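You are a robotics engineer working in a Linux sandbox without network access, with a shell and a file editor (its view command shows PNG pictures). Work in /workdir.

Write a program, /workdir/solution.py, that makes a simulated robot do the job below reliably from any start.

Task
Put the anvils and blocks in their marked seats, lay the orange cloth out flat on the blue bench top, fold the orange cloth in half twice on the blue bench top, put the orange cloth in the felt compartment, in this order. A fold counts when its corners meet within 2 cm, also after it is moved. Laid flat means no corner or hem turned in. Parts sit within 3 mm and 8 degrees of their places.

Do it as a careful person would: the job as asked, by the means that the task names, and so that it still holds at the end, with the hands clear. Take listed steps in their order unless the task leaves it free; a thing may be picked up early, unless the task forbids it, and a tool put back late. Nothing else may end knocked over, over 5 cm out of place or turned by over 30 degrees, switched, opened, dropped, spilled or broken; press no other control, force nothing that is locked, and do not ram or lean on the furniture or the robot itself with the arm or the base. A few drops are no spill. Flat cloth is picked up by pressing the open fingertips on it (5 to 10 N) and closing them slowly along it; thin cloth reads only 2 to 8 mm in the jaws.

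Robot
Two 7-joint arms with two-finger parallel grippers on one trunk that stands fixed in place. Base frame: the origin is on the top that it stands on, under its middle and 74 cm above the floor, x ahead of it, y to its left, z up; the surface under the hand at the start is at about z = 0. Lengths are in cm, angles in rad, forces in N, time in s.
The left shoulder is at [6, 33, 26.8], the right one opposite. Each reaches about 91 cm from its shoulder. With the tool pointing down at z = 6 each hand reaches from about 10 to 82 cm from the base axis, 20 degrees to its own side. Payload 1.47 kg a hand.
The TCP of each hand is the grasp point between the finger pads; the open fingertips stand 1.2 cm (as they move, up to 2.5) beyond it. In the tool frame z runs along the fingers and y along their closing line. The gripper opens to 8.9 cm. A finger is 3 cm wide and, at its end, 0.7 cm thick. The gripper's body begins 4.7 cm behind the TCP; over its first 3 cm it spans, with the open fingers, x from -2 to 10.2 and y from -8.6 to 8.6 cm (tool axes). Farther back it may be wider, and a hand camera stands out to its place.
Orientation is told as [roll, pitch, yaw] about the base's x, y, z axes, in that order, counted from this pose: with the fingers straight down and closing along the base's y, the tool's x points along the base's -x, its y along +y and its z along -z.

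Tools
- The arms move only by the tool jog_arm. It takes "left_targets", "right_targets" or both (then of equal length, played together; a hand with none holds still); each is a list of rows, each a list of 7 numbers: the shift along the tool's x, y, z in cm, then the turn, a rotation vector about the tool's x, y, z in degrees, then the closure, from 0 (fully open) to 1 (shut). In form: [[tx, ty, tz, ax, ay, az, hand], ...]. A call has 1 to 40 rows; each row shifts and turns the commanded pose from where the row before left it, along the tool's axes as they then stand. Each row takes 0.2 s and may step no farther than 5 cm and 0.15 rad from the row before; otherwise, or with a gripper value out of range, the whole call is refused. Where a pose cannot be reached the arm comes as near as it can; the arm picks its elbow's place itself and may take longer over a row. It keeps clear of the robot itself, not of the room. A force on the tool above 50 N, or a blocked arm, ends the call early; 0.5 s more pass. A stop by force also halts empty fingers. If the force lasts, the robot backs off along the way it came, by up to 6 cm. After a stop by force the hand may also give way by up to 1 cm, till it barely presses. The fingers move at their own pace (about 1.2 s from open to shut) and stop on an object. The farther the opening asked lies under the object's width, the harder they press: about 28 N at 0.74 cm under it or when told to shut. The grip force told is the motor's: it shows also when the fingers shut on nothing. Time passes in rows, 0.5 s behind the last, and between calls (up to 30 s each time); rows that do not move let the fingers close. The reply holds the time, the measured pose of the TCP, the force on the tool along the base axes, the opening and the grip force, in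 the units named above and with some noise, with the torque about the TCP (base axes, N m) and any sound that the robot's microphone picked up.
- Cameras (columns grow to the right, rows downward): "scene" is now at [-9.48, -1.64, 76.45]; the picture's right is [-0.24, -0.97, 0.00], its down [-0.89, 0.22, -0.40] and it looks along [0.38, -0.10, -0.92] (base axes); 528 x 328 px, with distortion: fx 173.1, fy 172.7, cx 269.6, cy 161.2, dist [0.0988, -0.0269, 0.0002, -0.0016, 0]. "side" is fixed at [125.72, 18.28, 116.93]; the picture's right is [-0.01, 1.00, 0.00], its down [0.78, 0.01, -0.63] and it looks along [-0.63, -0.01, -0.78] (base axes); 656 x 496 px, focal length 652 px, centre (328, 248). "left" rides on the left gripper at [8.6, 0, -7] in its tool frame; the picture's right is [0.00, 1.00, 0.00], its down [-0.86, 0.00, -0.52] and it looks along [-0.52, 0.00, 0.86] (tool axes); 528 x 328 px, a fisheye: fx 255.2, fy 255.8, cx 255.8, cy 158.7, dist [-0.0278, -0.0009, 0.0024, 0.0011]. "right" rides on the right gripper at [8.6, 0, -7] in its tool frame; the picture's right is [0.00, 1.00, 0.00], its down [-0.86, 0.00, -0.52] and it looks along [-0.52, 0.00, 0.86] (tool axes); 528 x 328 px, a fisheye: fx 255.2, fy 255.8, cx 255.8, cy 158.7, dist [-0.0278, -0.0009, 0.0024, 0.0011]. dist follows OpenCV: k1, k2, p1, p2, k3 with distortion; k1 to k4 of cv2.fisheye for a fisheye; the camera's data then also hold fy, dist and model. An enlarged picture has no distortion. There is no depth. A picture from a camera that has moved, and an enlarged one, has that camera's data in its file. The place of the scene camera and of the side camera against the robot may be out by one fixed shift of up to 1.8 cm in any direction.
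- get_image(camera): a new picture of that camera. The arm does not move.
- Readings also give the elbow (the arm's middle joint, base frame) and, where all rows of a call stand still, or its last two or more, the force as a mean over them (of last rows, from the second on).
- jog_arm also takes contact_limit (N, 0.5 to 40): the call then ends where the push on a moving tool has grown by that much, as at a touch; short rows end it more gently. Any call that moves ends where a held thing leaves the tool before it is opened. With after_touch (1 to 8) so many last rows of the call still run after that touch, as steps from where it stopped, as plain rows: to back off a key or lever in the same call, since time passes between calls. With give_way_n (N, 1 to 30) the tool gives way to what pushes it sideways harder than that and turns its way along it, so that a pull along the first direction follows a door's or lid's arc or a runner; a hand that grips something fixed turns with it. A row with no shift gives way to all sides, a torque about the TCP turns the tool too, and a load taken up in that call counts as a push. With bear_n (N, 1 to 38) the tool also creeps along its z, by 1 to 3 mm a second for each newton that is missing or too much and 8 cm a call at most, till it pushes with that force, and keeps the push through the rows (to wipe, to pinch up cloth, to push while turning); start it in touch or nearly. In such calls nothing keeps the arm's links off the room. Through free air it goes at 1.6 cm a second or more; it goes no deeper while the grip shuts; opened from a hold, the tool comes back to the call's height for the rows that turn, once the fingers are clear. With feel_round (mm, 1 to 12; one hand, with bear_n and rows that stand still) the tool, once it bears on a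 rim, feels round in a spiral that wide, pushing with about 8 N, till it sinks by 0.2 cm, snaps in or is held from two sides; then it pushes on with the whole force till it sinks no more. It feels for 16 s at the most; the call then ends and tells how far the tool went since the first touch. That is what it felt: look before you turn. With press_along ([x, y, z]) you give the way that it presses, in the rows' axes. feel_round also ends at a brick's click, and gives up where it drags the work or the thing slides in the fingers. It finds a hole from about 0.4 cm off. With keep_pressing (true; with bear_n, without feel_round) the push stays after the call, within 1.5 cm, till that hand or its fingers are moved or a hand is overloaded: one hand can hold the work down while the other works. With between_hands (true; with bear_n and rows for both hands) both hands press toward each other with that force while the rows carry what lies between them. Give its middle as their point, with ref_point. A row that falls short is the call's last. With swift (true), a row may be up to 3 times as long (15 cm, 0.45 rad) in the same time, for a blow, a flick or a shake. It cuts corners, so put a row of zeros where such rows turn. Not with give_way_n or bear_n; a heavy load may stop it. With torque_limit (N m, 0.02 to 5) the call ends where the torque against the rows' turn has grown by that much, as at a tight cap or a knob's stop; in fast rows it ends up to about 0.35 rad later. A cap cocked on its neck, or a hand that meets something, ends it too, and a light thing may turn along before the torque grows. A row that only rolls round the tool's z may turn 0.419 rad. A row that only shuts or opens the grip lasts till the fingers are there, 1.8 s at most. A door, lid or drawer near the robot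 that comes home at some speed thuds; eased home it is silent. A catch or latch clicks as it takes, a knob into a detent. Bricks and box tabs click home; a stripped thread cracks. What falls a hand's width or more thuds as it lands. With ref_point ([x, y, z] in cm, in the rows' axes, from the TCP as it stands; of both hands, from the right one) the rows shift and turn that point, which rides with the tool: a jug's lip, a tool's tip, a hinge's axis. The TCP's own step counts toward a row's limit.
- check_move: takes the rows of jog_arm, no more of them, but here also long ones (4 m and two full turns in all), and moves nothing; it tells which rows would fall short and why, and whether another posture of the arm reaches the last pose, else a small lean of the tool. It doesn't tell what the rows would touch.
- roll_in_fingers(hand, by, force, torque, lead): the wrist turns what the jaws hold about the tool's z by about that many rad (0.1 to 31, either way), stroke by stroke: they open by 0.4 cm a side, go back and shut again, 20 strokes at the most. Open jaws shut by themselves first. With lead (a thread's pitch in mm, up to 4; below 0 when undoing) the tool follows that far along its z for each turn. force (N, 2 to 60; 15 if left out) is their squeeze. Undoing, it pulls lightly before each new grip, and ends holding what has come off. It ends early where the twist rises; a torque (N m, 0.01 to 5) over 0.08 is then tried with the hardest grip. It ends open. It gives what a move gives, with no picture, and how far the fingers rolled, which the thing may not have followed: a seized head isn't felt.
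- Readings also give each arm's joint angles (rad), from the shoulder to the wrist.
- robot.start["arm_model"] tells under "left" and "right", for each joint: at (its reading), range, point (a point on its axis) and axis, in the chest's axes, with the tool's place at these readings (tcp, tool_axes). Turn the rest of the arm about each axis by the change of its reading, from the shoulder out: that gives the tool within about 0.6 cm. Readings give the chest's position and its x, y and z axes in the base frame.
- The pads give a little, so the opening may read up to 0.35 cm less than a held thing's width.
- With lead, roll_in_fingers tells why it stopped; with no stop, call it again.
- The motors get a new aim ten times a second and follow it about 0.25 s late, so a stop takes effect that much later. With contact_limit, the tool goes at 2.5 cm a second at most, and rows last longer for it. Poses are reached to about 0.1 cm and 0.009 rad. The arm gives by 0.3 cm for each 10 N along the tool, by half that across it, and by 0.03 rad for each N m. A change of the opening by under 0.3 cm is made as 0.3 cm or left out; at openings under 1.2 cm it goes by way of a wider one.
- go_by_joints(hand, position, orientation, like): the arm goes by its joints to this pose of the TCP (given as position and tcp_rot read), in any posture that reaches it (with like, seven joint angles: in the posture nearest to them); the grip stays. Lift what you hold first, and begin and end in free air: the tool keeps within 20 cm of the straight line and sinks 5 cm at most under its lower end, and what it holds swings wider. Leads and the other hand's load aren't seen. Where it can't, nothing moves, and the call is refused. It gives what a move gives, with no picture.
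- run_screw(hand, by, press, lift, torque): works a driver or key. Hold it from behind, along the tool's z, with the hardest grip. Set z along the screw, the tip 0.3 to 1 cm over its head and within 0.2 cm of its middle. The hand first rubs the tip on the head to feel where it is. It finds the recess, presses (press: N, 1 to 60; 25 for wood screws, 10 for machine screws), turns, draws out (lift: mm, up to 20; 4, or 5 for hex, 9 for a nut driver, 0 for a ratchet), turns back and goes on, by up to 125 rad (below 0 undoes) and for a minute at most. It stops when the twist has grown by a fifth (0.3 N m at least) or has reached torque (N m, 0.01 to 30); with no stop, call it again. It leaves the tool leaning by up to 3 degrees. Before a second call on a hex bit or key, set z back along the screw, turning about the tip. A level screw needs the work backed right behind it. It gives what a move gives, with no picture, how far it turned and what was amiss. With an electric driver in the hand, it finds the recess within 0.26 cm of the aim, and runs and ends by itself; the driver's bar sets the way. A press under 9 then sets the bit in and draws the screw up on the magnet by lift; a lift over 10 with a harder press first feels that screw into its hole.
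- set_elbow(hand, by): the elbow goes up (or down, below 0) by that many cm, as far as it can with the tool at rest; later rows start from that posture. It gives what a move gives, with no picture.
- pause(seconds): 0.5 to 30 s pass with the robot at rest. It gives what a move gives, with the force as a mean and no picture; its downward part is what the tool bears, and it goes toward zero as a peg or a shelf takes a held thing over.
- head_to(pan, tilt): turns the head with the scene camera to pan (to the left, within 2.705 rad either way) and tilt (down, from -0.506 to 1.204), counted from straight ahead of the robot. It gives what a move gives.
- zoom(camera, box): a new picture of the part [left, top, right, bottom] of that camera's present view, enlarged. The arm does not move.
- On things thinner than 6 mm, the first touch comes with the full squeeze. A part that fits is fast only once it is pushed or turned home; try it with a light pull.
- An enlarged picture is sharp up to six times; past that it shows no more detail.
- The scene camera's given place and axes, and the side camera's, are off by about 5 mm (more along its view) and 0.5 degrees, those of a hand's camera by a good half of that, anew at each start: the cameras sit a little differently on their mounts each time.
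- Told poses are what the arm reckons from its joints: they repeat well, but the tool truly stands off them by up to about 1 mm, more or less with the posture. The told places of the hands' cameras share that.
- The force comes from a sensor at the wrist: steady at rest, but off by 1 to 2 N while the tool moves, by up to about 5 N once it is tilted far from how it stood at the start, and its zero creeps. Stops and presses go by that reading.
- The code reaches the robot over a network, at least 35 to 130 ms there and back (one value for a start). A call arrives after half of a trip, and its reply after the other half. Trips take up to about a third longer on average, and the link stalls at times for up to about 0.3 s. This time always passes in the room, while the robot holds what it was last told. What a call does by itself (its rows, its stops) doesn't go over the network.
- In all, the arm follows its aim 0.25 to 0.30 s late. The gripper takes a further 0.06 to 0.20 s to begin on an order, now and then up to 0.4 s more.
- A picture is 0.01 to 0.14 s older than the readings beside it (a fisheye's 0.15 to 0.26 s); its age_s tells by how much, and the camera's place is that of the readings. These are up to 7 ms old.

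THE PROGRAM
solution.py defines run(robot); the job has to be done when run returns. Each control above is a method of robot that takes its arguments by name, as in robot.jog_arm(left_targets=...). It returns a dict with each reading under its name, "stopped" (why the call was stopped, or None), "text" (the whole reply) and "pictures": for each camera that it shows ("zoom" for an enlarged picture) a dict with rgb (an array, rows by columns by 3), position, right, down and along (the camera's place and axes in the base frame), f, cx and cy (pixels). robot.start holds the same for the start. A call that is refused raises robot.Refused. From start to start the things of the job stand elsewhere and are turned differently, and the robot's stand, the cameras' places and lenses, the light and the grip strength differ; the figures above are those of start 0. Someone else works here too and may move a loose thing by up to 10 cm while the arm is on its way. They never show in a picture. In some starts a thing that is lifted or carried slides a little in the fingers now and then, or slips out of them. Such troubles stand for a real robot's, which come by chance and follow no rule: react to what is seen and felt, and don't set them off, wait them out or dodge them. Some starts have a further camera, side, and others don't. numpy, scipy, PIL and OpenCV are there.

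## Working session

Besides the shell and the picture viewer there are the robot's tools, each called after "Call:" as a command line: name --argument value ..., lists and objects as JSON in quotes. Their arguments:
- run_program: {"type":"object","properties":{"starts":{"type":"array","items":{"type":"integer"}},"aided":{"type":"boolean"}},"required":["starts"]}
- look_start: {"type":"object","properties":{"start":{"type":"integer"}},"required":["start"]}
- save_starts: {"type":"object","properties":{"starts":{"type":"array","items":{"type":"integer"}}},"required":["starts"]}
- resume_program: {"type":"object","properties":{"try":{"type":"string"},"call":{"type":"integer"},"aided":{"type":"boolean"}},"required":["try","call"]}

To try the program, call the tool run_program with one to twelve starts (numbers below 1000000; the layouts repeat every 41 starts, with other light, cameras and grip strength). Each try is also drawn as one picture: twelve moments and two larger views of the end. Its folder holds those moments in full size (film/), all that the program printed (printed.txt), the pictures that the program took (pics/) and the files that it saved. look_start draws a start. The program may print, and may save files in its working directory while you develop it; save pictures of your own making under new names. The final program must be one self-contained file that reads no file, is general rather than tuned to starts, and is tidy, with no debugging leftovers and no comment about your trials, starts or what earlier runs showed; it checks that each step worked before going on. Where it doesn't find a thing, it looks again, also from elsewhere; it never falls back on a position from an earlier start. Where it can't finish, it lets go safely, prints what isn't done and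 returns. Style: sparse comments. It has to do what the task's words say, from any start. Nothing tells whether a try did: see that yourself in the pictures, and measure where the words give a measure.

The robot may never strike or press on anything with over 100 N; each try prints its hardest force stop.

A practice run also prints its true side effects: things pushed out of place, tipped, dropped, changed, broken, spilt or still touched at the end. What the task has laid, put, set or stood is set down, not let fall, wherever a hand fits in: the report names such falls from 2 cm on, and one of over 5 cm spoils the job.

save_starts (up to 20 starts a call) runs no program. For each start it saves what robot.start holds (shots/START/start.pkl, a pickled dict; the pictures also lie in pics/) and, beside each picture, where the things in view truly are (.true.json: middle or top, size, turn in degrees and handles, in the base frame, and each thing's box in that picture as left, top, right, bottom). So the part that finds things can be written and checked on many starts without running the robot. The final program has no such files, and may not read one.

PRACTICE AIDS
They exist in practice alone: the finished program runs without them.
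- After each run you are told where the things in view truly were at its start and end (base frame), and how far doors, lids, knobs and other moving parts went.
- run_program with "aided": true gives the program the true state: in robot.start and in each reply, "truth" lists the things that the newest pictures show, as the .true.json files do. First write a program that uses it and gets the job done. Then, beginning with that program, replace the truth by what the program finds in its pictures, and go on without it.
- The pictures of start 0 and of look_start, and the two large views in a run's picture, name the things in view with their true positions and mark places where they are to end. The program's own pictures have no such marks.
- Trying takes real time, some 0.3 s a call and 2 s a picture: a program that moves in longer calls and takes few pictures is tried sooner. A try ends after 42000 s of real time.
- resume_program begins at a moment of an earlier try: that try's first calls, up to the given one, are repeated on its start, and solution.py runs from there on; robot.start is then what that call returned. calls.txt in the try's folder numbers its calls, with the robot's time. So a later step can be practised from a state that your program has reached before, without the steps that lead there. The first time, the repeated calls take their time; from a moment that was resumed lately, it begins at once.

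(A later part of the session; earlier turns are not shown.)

View /workdir/pics/m.png

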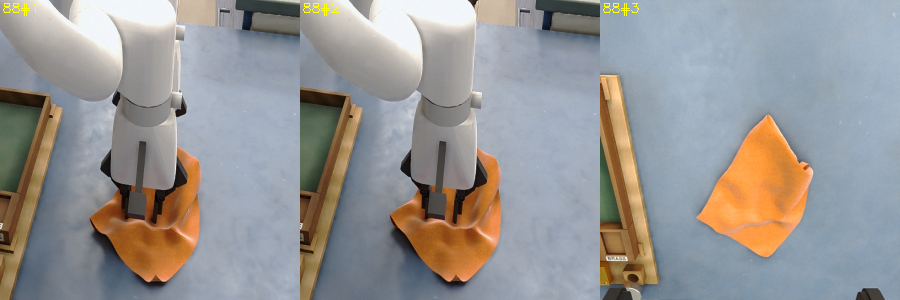

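```bash
cd /workdir; ls; wc -l src/*; cat build.sh
```

```text
__pycache__
a.txt
b.txt
build.sh
bx.sh
cal.pkl
callat.py
dev.py
ed.py
f0.py
f1.py
f2.py
f3.py
f4.py
helds.py
looks.py
mock.py
mock4.py
mock5.py
mont.py
moved.py
pics
pin.py
queue.txt
runs
seq.py
shots
solution.py
src
start0
t1.py
t10.py
t11.py
t12.py
t13.py
t14.py
t15.py
t16.py
t17.py
t17b.py
t18.py
t19.py
t2.py
t20.py
t21.py
t22.py
t23.py
t24.py
t24b.py
t25.py
t26.py
t27.py
t28.py
t3.py
t4.py
t5.py
t6.py
t7.py
t8.py
t9.py
tab.py
tops.py
truths.py
    43 src/_x.py
   307 src/base.py
   406 src/cloth.py
   249 src/cloth_v1.txt
   443 src/cloth_v2.txt
   654 src/cloth_v3.txt
   650 src/cloth_v4.txt
   702 src/cloth_v5.txt
   372 src/cloth_v6.txt
   102 src/devhooks.py
    44 src/exp1.py
    26 src/exp10.py
    30 src/exp11.py
    21 src/exp2.py
    17 src/exp3.py
   132 src/exp4.py
    59 src/exp5.py
    50 src/exp6.py
    23 src/exp7.py
    49 src/exp8.py
    15 src/exp9.py
   351 src/fold.py
   293 src/fold_v6.txt
   333 src/fold_v7.txt
    13 src/known.py
    33 src/main.py
   346 src/parts.py
    26 src/run_all.py
    37 src/run_cloth.py
    10 src/run_parts.py
    46 src/run_res.py
   168 src/shapes.py
   171 src/spread.py
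   171 src/spread_v6.txt
   269 src/survey.py
   181 src/vision.py
  6842 total
#!/bin/bash
# usage: build.sh main-file [more modules]
cd /workdir/src
m=$1
C="cloth.py spread.py fold.py"
cat base.py shapes.py vision.py survey.py parts.py $C main.py devhooks.py $m.py > ../solution.py
python -m pyflakes ../solution.py 2>/dev/null || python -m py_compile ../solution.py
```

```bash
cd /workdir; cat src/fold.py
```

```text
BITE, CARRY_PITCH = 2.6, 0.65
TRAIN = 24.1
# The lower pad lifts a drooping hem along its arc, or it would fold it under: way outward, height and opening.
SCOOP = [(0.5, -2.0, 4.6), (1.0, -1.5, 4.0), (1.3, -0.9, 3.4), (1.4, -0.3, 2.8), (1.4, 0.1, 2.4), (1.3, 0.2, 2.4), (0.8, 0.2, 2.4),
         (0.3, 0.2, 2.4), *[(0, 0.2, width) for width in (2.4, 1.6, 0.8, 0, 0, 0)]]


def layer_corners(view, corner, inward, screens):
    """Where corners of cloth show in a view from in front, the clearest first: two sharp edges run inward round a bright wedge."""
    grid, angles = pixel_grid([220, 220]), np.radians(np.arange(-30, 31, 7.5))
    places = corner + 0.3 * UP + (grid * 0.04 - 3.2) @ [level(heading(inward) + s * np.pi / 4) for s in (-1, 1)]
    red, _, blue = np.moveaxis(sample(blur(view.rgb, 0.9), view.project(places)), -1, 0)
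    tone = np.log(red + 40) - 0.3 * np.log(blue + 40)
    slope, legs = np.dstack([cv2.Scharr(tone, -1, *d) / 32 for d in ((1, 0), (0, 1))]), {}
    for order, angle in product((1, -1), angles):
        along, across = level(angle)[:2][::order], level(angle + np.pi / 2)[:2][::order]
        rise = np.float32(slope @ across)
        edge = rise - 1.5 * np.abs(slope @ along) - np.max([sample(rise, grid + across * s) for s in (-2.5, 2.5)], 0).clip(0)
        edge = cv2.dilate(np.float32(np.clip(edge / 0.025, 0, 1)), np.ones((2, 2)))
        ahead, behind = (np.mean([sample(edge, grid + along * s) for s in steps], 0) for steps in (range(2, 9), range(-9, -3)))
        legs[order, angle] = ahead - 0.3 * behind
    score = blur(np.max([np.minimum(legs[1, a], legs[-1, b]) for a, b in product(angles, repeat=2) if -0.7 < a + b < 0.45], 0), 1)
    on_cloth = np.roll(red - blue, (-4, -4), (0, 1)) > 0.3 * np.percentile(red - blue, 90)
    peaks = (score == ndimage.maximum_filter(score, 13)) & (score > 0.55) & on_cloth
    found = places[peaks][np.argsort(-score[peaks])]
    return found[in_sight(view, found, 12) & ~hidden(screens, view.pose.p, found, -0.15)]


def clasp_pose(tips, outward, pitch, width=0.0):
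    """The right hand pitched over to take a hem between its jaws; tips is the end of the lower pad."""
    axes = tool_axes(heading(outward) - np.pi / 2, -outward * pitch)
    return tips_at(tips + axes[:, 1] * np.sign(axes[2, 1]) * width / 2, axes, width)


class Flip(Hold):
    """The end of the once folded cloth: the left hand pinches its spine, the right clasps its open corner from the side.

    The last entry of a station tells how far that end is turned over.
    """

    TURNED = 9.4

    def __init__(self, rig, corner, inset, gape, cant):
        super().__init__(rig, {"left": (corner([inset, FINGER_IN + 0.1, 0]), corner.R[:, 0])}, [1], gape)
        self.hands, self.inset, self.cant, self.station[4] = list(HANDS), inset, cant, 0

    def widen(self, by):
        super().widen(by)
        self.inset -= by

    def tools(self, station):
        tips, along, roll = station[:3], level(station[3]), np.pi * station[4] / self.TURNED
        lean = lean_to_reach(self.rig.shoulder["left"], tips) - along * 0.45 * np.sin(roll)
        apart = self.inset - BITE - 0.7 - 0.6 * np.sin(roll)
        return {"left": tips_at(tips, tool_axes(station[3] - np.pi / 2 - roll, lean)),
                "right": tips_at(tips - along * apart, tool_axes(station[3] + np.pi / 2 + roll, along * CARRY_PITCH))}

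    def over(self, far, way):
        """Stations by how far the fingers are short of the far corner's hem, their height and the share of the turn."""
        return [np.array([*far([self.inset - 0.2, -short, z]), heading(far.R[:, 0]), self.TURNED * share]) for short, z, share in way]


class Folding(Spreading):
    """Spreads the cloth, folds it twice and lays it on the felt.

    For a fold the cloth is hung up by one end, its free half is laid down backward, and the held end is brought forward onto it.
    """

    def side_pinch(self, outline, side, offset):
        """A pinch across one side of the outline, offset along it from its middle."""
        outward, middle = outline.facing(*side), outline.at(side).mean(0)
        axes = np.array([np.cross(UP, outward), outward])
        hem = np.polyfit(*axes @ (outline.stretch(*side)[10:-10] - middle).T, 1)
        return middle + [offset, np.polyval(hem, offset) - GAPE - ON_HEM] @ axes, outward

    def turning_point(self, hold, hem, outward):
        return hold.at(hem - outward * (TRAIN - hold.depth), 12, outward)

    def first_holds(self, outline):
        outward, hem = -self.across, self.place(-1, -5)
        side = max(outline.sides, key=lambda side: outline.facing(*side) @ self.way(-80))
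        half = min(outline.length(*side) + 0.4, CLOTH_SIDE) / 2 - FINGER_IN
        hold = Hold(self.rig, {h: self.side_pinch(outline, side, SIDE[h] * half) for h in HANDS}, (1, 1), GAPE)
        hold.neat, drop, turning_point = True, CLOTH_SIDE - hold.depth, self.turning_point(hold, hem, outward)
        yield self.over_brink(hold, outward, drop, [turning_point])
        hold.descent = [hold.at(hem - outward * 9, 12, outward), turning_point]
        yield hold.hang(hold.at(hem + outward * 9, drop + 3.2, outward))

    def free_corner(self, hand, guess, outward, sideways, bluntest):
        """Where a corner of the cloth's free end lies, or None if it is cut off or its layers have come apart."""
        view, axes = self.rig.close_up(hand, guess, 7), np.array([outward, sideways])
        points = view.on_level(np.argwhere(cloth_mask(view, self.site))[::3, ::-1], 0.2)
        points = points[~hidden(self.obstacles + view.fingers, view.pose.p, points, 0.3)] - guess
        points = points[(np.abs(points) < 6).all(1)] @ axes.T
        if len(points) < 200:
            return None
        a, b = points.T
        aside = np.percentile(b[a > np.percentile(a, 99.9) - 3.5], 99.8)
        corner = np.array([np.percentile(a[b > aside - 3.5], 99.8), aside])
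        cut = corner.sum() - np.percentile(a + b, 99.98)
        split = norm(points[(a + 0.4 * b).argmax()] - points[(0.4 * a + b).argmax()])
        debug("corner", dict(keep=1, view=view, case=self.site.case), hand, self.site.case.inv()(guess + corner @ axes), *corner, cut, split, cloth_truth(self))
        return guess + corner @ axes if cut < bluntest and split < 2.0 and norm(corner) < 4 else None

    def free_end(self, hold, bluntest):
        """The left and the right corner that lie before the hands, or None if they are not lying straight."""
        outward, corners = level(hold.station[3]), []
        for h in HANDS:
            sideways = np.cross(UP, outward) * hold.side * SIDE[h]
            guess = at_height(hold.mouth(h, hold.station), 0) + outward * (TRAIN - hold.depth) + sideways * FINGER_IN
            corners.append(self.free_corner(h if h in hold.pinching else "left", guess, outward, sideways, bluntest))
            if corners[-1] is None:
                return None
        hem, axis = corners[0] - corners[1], unit(at_height(np.mean(corners, 0) - hold.station[:3], 0))
        debug("square", norm(hem) - hold.span - 2 * FINGER_IN, hem @ axis)
        return corners if abs(norm(hem) - hold.span - 2 * FINGER_IN) < 2 and abs(hem @ axis) < 1.7 else None

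    def lay_back(self, hold, bluntest):
        """Hang the cloth up and lay its free half down; gives that half's corners."""
        self.trail, self.held = None, []
        for way_up in (hold.rise, hold.rise[-2:], hold.rise[-2:]):
            self.carry(hold, way_up)
            self.tighten(hold)
            self.carry(hold, hold.descent, 3, rest=3)
            corners = self.free_end(hold, bluntest)
            if corners:
                return corners
            debug("ACT", "re")
        self.follow(hold, glide([hold.station, hold.at(hold.station[:3] - 6 * level(hold.station[3]), 1.5)]))
        raise Trouble("the cloth's free end would not lie straight")

    def bring_over(self, hold, hem, outward, ground):
        """Carry the held end forward until it is at hem, and pin it there."""
        short = hold.depth - 1.3
        self.carry(hold, [hold.at(hem - outward * (short + by), z, outward) for by, z in ((6.5, 10.5), (1.5, 4.5), (0, 2.1))], 2.2)
        self.trail, self.last_seen, hold.ground = outward, hem - outward * CLOTH_SIDE / 4, ground
        self.land(hold)

    def corners_apart(self, stacks):
        """The hands that see corners which do not meet; a stack is its place, its number of corners, its diagonal and the view's heading."""
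        rig, apart = self.rig, []
        goals = {h: camera_pose(place, 18, heading(self.way(sight)), 0.75) for h, (place, _, _, sight) in stacks.items()}
        rig.move({h: rig.route(h, goal, 8) for h, goal in goals.items()}, FULL_OPEN, step=4.8, swing=0.14, rest=2)
        for h, (place, count, diagonal, _) in stacks.items():
            view = rig.close_up(h, place + self.way(diagonal), 4.5)
            corners = layer_corners(view, place, self.way(diagonal), self.obstacles)[:count]
            spread = norm(corners[:, None] - corners).max() if len(corners) else np.inf
            debug("front", dict(keep=1, view=view, case=self.site.case, corner=place, inward=self.way(diagonal)), h, len(corners), "SPREAD", float(spread), fold_error(15 if max(s[1] for s in stacks.values()) > 2 else 31), cloth_truth(self))
            if spread > 1.93:
                apart.append(h)
        return apart

    def inspect(self, stacks):
        """Make sure that the corners meet, if need be after pressing them flat."""
        apart = self.corners_apart(stacks)
        if len(stacks) == 2 and apart:
            self.look_from_above(self.last_seen, 20)
        for hand in apart:
            place, count, diagonal, _ = stacks[hand]
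            self.pat(hand, place + self.way(diagonal) + UP * count * LAYER, -self.way(diagonal), 2.5)
            if len(apart) == 2:
                self.look_from_above(self.last_seen, 20)
        if apart and self.corners_apart(stacks):
            raise Trouble("the cloth's corners do not meet")

    def checked(self, outline, length):
        debug("FOLDED", fold_error(length))
        if not (outline.is_rectangle(length, CLOTH_SIDE / 2, 2.2) and 0.935 < outline.share * 2 * CLOTH_SIDE / length < 1.11):
            raise Trouble("the cloth's layers do not lie evenly")
        return outline

    def first_fold(self, hold):
        """Hang the cloth up by one hem, lay its free half down backward and bring the hem forward onto it."""
        debug("ACT", "f1")
        self.pinch(hold, 0.8)
        left, right = self.lay_back(hold, 1.4)
        line, hem = unit(left - right), (left + right) / 2
        self.bring_over(hold, hem + line * (0.05 + 0.4 * (hold.station[:3] - hem) @ line), np.cross(line, UP), 0)
        self.unpinch(hold, hold.gape + 0.2)
        self.inspect({"left": (left, 2, 135, 135), "right": (right, 2, 45, 45)})
        return self.checked(self.look(20, 0.3), CLOTH_SIDE)

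    def slide(self, spot, layers, facing, shift, spin=0.0, lift=True):
        """Press the open fingertips on the folded cloth and move it over the bench as one piece."""
        rig = self.rig
        self.press_on(Hold(rig, {"left": (at_height(spot, (layers + 1) * LAYER / 2), facing)}, [-1], 7.0, sweep=0), 7.0)
        start, shares = rig.pose("left"), np.linspace(0, 1, int(max(norm(shift) / 1.5, abs(spin) / 0.13)) + 5)
        rig.move({"left": [Pose(start.p + at_height(shift * s, -0.15), turn(UP * spin * s) @ start.R) for s in shares]}, swing=0.149, rest=1)
        debug("slid", rig.force("left"))
        if lift:
            rig.stroke({"left": np.outer([0.5, 1.5, 4], UP)}, [7.0] * 3)

    def corner_of(self, outline, way):
        """The corner from which one side runs about along way and the other to the left of that, and the first side's length."""
        end, edge = (max(outline.sides, key=lambda side: outline.facing(*side) @ -w) for w in (way, np.cross(UP, way)))
        way = -unit(np.cross(outline.facing(*edge), UP) * outline.length(*edge) + outline.facing(*end) * outline.length(*end))
        corner = Pose(outline.at(end[1]), turn(UP * heading(way)))
        points = corner.inv()(outline.points)
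        least = points[norm(points) < 3.5].min(0)
        return Pose(corner(least), corner.R), points[points[:, 1] < 5, 0].max() - least[0]

    def line_up(self, outline, layers, way, press, spot, facing):
        """Slide the folded cloth until its open corner lies at the bench's edge; gives that corner and the cloth's width."""
        length = 2 * CLOTH_SIDE / layers
        for _ in range(4):
            corner, width = self.corner_of(outline, way)
            goal = Pose(self.place(spot, self.brink + 1.2), turn(UP * heading(facing)))
            spin = wrap(heading(facing) - heading(corner.R[:, 0]))
            if abs(spin) < 0.09 and norm(goal.p - corner.p) < 2.2:
                return corner, width
            self.slide(corner(press), layers, self.way(175 - np.degrees(max(spin, 0))), goal(press) - corner(press), spin)
            self.last_seen, way = (goal @ corner.inv())(outline.middle), level(heading(facing) - 0.3 * spin)
            outline = self.checked(self.look(8 + 0.4 * length), length)
            self.brink = self.find_brink(outline.view, spot)
        raise Trouble("the cloth would not slide to the bench's edge")

    def clasp(self, outline, layers, way, press, spot, facing, angle, grasp):
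        """Slide the open corner off the bench's edge into the right hand's waiting jaws.

        The fingers come in at angle to the cloth's side, and their tips reach grasp along it and across it.
        """
        rig, length = self.rig, 2 * CLOTH_SIDE / layers
        for _ in range(3):
            corner, width = self.line_up(outline, layers, way, press, spot, facing)
            inward, back, tips = corner.R[:, 1], -corner.R @ level(angle), corner([*grasp, 0])
            shift = inward * ((self.place(0, self.brink - 0.7) - tips - 1.55 * np.cross(back, UP)) @ self.across) / (inward @ self.across)
            debug("edge", self.brink, self.site.case.inv()(corner.p), np.degrees(heading(corner.R[:, 0]) - heading(self.along)), width, norm(shift))
            waiting = clasp_pose(tips + shift - 2.2 * UP, back, 1.3, 4.6)
            beside = waiting.shifted(-2.5 * self.across)
            if not (rig.move({"right": rig.route("right", beside.shifted(9 * UP), 14) + [beside.shifted(4.5 * UP)]}, 4.6, rest=1)
                    and rig.move({"right": [beside, waiting]}, step=0.5, contact_limit=12, rest=2)):
                raise Trouble("the right hand did not get to the bench's edge")
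            debug("waiting", rig.force("right"), rig.state["right_joint angles"], rig.pose("right").p - waiting.p)
            fingers = inward if layers == 2 else self.way(170)
            self.slide(corner(press), layers, fingers, shift, lift=False)
            debug("hand", dict(keep=1, view=rig.close_up("right", tips + shift, 5), case=self.site.case), cloth_truth(self))
            away = -corner.R @ level(np.pi / 2 - angle)
            scoop = [clasp_pose(tips + shift + away * by + UP * z, back, 1.3, w).p - waiting.p for by, z, w in SCOOP]
            rig.stroke({"right": scoop}, [w for *_, w in SCOOP])
            debug("clasped", rig.width("right"), rig.force("right"))
            debug("hand", dict(keep=1, view=rig.close_up("right", tips + shift, 4), case=self.site.case), cloth_truth(self))
            if layers / 2 + 0.4 < rig.width("right") / LAYER < 2.3 * layers:
                return corner.shifted(shift), width
            rig.move({"right": waiting}, 4.6, rest=4)
            rig.stroke({"left": [*np.linspace(0, -shift, 7), *(np.outer([0.5, 1.5, 4], UP) - shift)]}, [7.0] * 10)
            outline, way = self.checked(self.look(8 + 0.4 * length), length), facing
        raise Trouble("the right hand did not catch the cloth's corner")

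    def unclasp(self, outward):
        way = (0, 0.3), (0, 0.6), (0, 0.7), (0.5, 0.7), (1.5, 0.8), (2.5, 1.1), (3.3, 1.8), (3.8, 3), (3.9, 6)
        self.rig.stroke({"right": [outward * by + UP * z for by, z in way]}, [2.0] * len(way))

    def take_end(self, outline):
        """Turn the strip to lie across the bench and take hold of its end; gives the hold and the far open corner."""
        rig = self.rig
        corner, width = self.clasp(outline, 2, self.across, [8.5, 14.5, 0], -1, self.way(10), 0, (BITE, FINGER_IN))
        along, forward = corner.R[:, 0], corner.R[:, 1]
        rig.move({"right": clasp_pose(corner([BITE + 0.6, FINGER_IN + 0.3, 1.4]), -along, CARRY_PITCH)})
        rig.stroke(dict.fromkeys(HANDS, np.outer(np.linspace(0, 7, 12), forward)), dict(left=[7.0] * 12, right=[0] * 12))
        rig.stroke({"left": np.outer([0.5, 1.5, 4], UP)}, [7.0] * 3)
        corner = corner.shifted(7 * forward)
        debug("peek", self, corner([8, 15, 0]), self.site.case.inv()(corner.p))
        self.last_seen = corner([8, 15, 0])
        for inset, gape, cant in ((2.6, 3.1, V.get("cant", -0.06)), (3.0, 3.5, -0.08), (3.9, 3.4, 0)):
            hold = Flip(rig, corner, width - inset, gape, cant)
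            try:
                self.pinch(hold, 0.9)
                debug("hand", dict(keep=1, view=rig.close_up("left", hold.station[:3], 5)))
                return hold, corner.shifted(CLOTH_SIDE * forward)
            except Trouble as trouble:
                print(trouble)
                debug("hand", dict(keep=1, view=rig.close_up("left", hold.station[:3], 5)))
        raise Trouble("the left hand did not catch the first fold")

    def stroke_out(self, hold):
        """While the right hand pins the turned end, the left lets go and strokes it flat toward the spine."""
        rig, along = self.rig, level(hold.station[3])
        tool, mouth = rig.pose("left"), at_height(hold.station[:3], 0)
        way = [(0, 1.0, 0), (0, 0.8, 1.2), (-0.2, 0.8, 2.2), (-0.4, 0.8, 3), (-0.5, 0.6, 3), (-0.5, 0.4, 3), (-0.5, 0.2, 3),
               *[(by, 0.2, 3) for by in (-0.5, *np.linspace(-0.5, 2.6, 8), 2.6)]]
        left = [tips_at(mouth + along * (by + w / 2) + UP * z, tool_axes(tool_yaw(tool.R)), w).p - tool.p for by, z, w in way]
        rig.stroke(dict(left=left, right=np.outer(np.minimum(np.arange(len(way)) / 5, 1), -0.7 * UP)),
                   dict(left=[w for *_, w in way], right=[0] * len(way)))

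    def second_fold(self, outline):
        """Turn one end over onto the other like a page, aiming anew at the far corner on the way."""
        debug("ACT", "f2")
        rig, (hold, far) = self.rig, self.take_end(outline)
        along, forward, apex = far.R[:, 0], far.R[:, 1], V.get("apex", 12)
        for hand, way in (("left", [(29, 2.5, 0.06), (26.4, 6.5, 0.25), (21.2, apex - 1.5, 0.4), (16, apex, 0.5)]),
                          ("right", [(10.5, apex - 3.5, 0.66), (6, apex / 2 - 0.8, 0.82)])):
            self.carry(hold, hold.over(far, way), 1.5, rest=2)
            seen = self.free_corner(hand, far.p, forward, -along, 2.2)
            far = far if seen is None else Pose(seen, far.R)
        self.carry(hold, hold.over(far, [(3, 2.9, 0.94), (1.8, 1.4, 1)]), 1.5, rest=2)
        debug("hand", dict(keep=1, view=rig.close_up("left", hold.station[:3], 7)))
        self.stroke_out(hold)
        debug("peek", self, far([8, -8, 0]), rig.force("left"), rig.force("right"))
        rig.stroke({"right": [0.2 * UP, 0.5 * UP]}, [0, 0])
        self.unclasp(-along)
        debug("joints", rig.state["right_joint angles"], self.site.case.inv()(rig.state["right_elbow"]), rig.state["left_joint angles"])
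        rig.stroke({"left": np.outer([0.5, 2, 5], UP)}, [3] * 3)
        debug("peek", self, far([8, -8, 0]))
        self.last_seen = far([8, -8, 0])
        self.inspect({"right": (far.p, 4, -35, -15)})
        return self.checked(self.look(14, 0.3), CLOTH_SIDE / 2)

    def stow(self, outline):
        """Take the packet by its four corners, so that they stay together, and lay it on the felt."""
        debug("ACT", "st")
        rig, felt, outward = self.rig, self.site.case(FELT), self.way(-45)
        frame, _ = self.clasp(outline, 4, -self.across, [7.9, 8.5, 0], -9, self.way(8), np.pi / 4, (2.3, 2.3))
        corner, back, drop = frame.p, -frame.R @ level(np.pi / 4), 18
        rig.stroke({"left": np.outer([0.5, 1.5, 4], UP)}, [7.0] * 3)
        rig.move({"left": rig.route("left", Pose(self.place(-3, 12) + 28 * UP, tool_axes(heading(-self.across))))})
        up = [clasp_pose(corner - back * by + UP * z, back, pitch) for by, z, pitch in ((5, 5, 1.0), (10, 14, 0.6))]
        up.append(clasp_pose(self.place(-9, -13) + UP * (drop + 9), self.way(255), 0.45))
        over, down = ([clasp_pose(felt + outward * by + UP * z, outward, 0.45) for by, z in way] for way in
                      (((-4, drop + 7), (-10, drop + 4), (-10.5, drop + 1.5)), ((-6, drop - 1.6), (2, 9), (6.1, 3.4), (7.5, 1.6))))
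        self.trail = None
        for way, step, rest in ((up, 2.5, 0), (over, 2, 3), (down, 1.5, 1)):
            arrived = rig.move({"right": way}, step=step, rest=rest)
            self.last_seen = rig.pose("right").p
            debug("peek", self, rig.pose("right").p, rig.width("right"), rig.force("right"))
            if not (arrived and self.holds("right")):
                if self.holds("right") and self.last_seen[2] > 9:
                    rig.move({"right": rig.route("right", clasp_pose(self.place(-8, -5) + 2 * UP, back, 0.45), self.last_seen[2])}, step=2.5)
                raise Trouble("the cloth did not get to the felt")
        self.unclasp(outward)
        debug("peek", self, felt + 8 * outward)
        self.pat("right", felt + 10.4 * outward + 4 * LAYER * UP, outward, 1.5)
        self.inspect({"right": (felt + 10.5 * outward, 4, 135, 135)})
        self.last_seen = felt
        outline = self.checked(self.look(14, FELT[2] + 0.3), CLOTH_SIDE / 2)
        debug("STOWED", np.abs(self.site.case.inv()(outline.points) - FELT).max(0), fold_error(15))
        if np.any(np.abs(self.site.case.inv()(outline.points) - FELT)[:, :2] > FELT_HALF + 0.3):
            raise Trouble("the cloth is not inside the felt compartment")

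    def run(self):
        while True:
            self.steps_done = 0
            hold = self.spread(lambda outline: self.first_feasible(self.first_holds(outline)))
            try:
                self.steps_done = 1
                packet = self.second_fold(self.first_fold(hold))
                self.steps_done = 2
                return self.stow(packet)
            except (Trouble, self.rig.robot.Refused) as trouble:
                self.recover(trouble)
```

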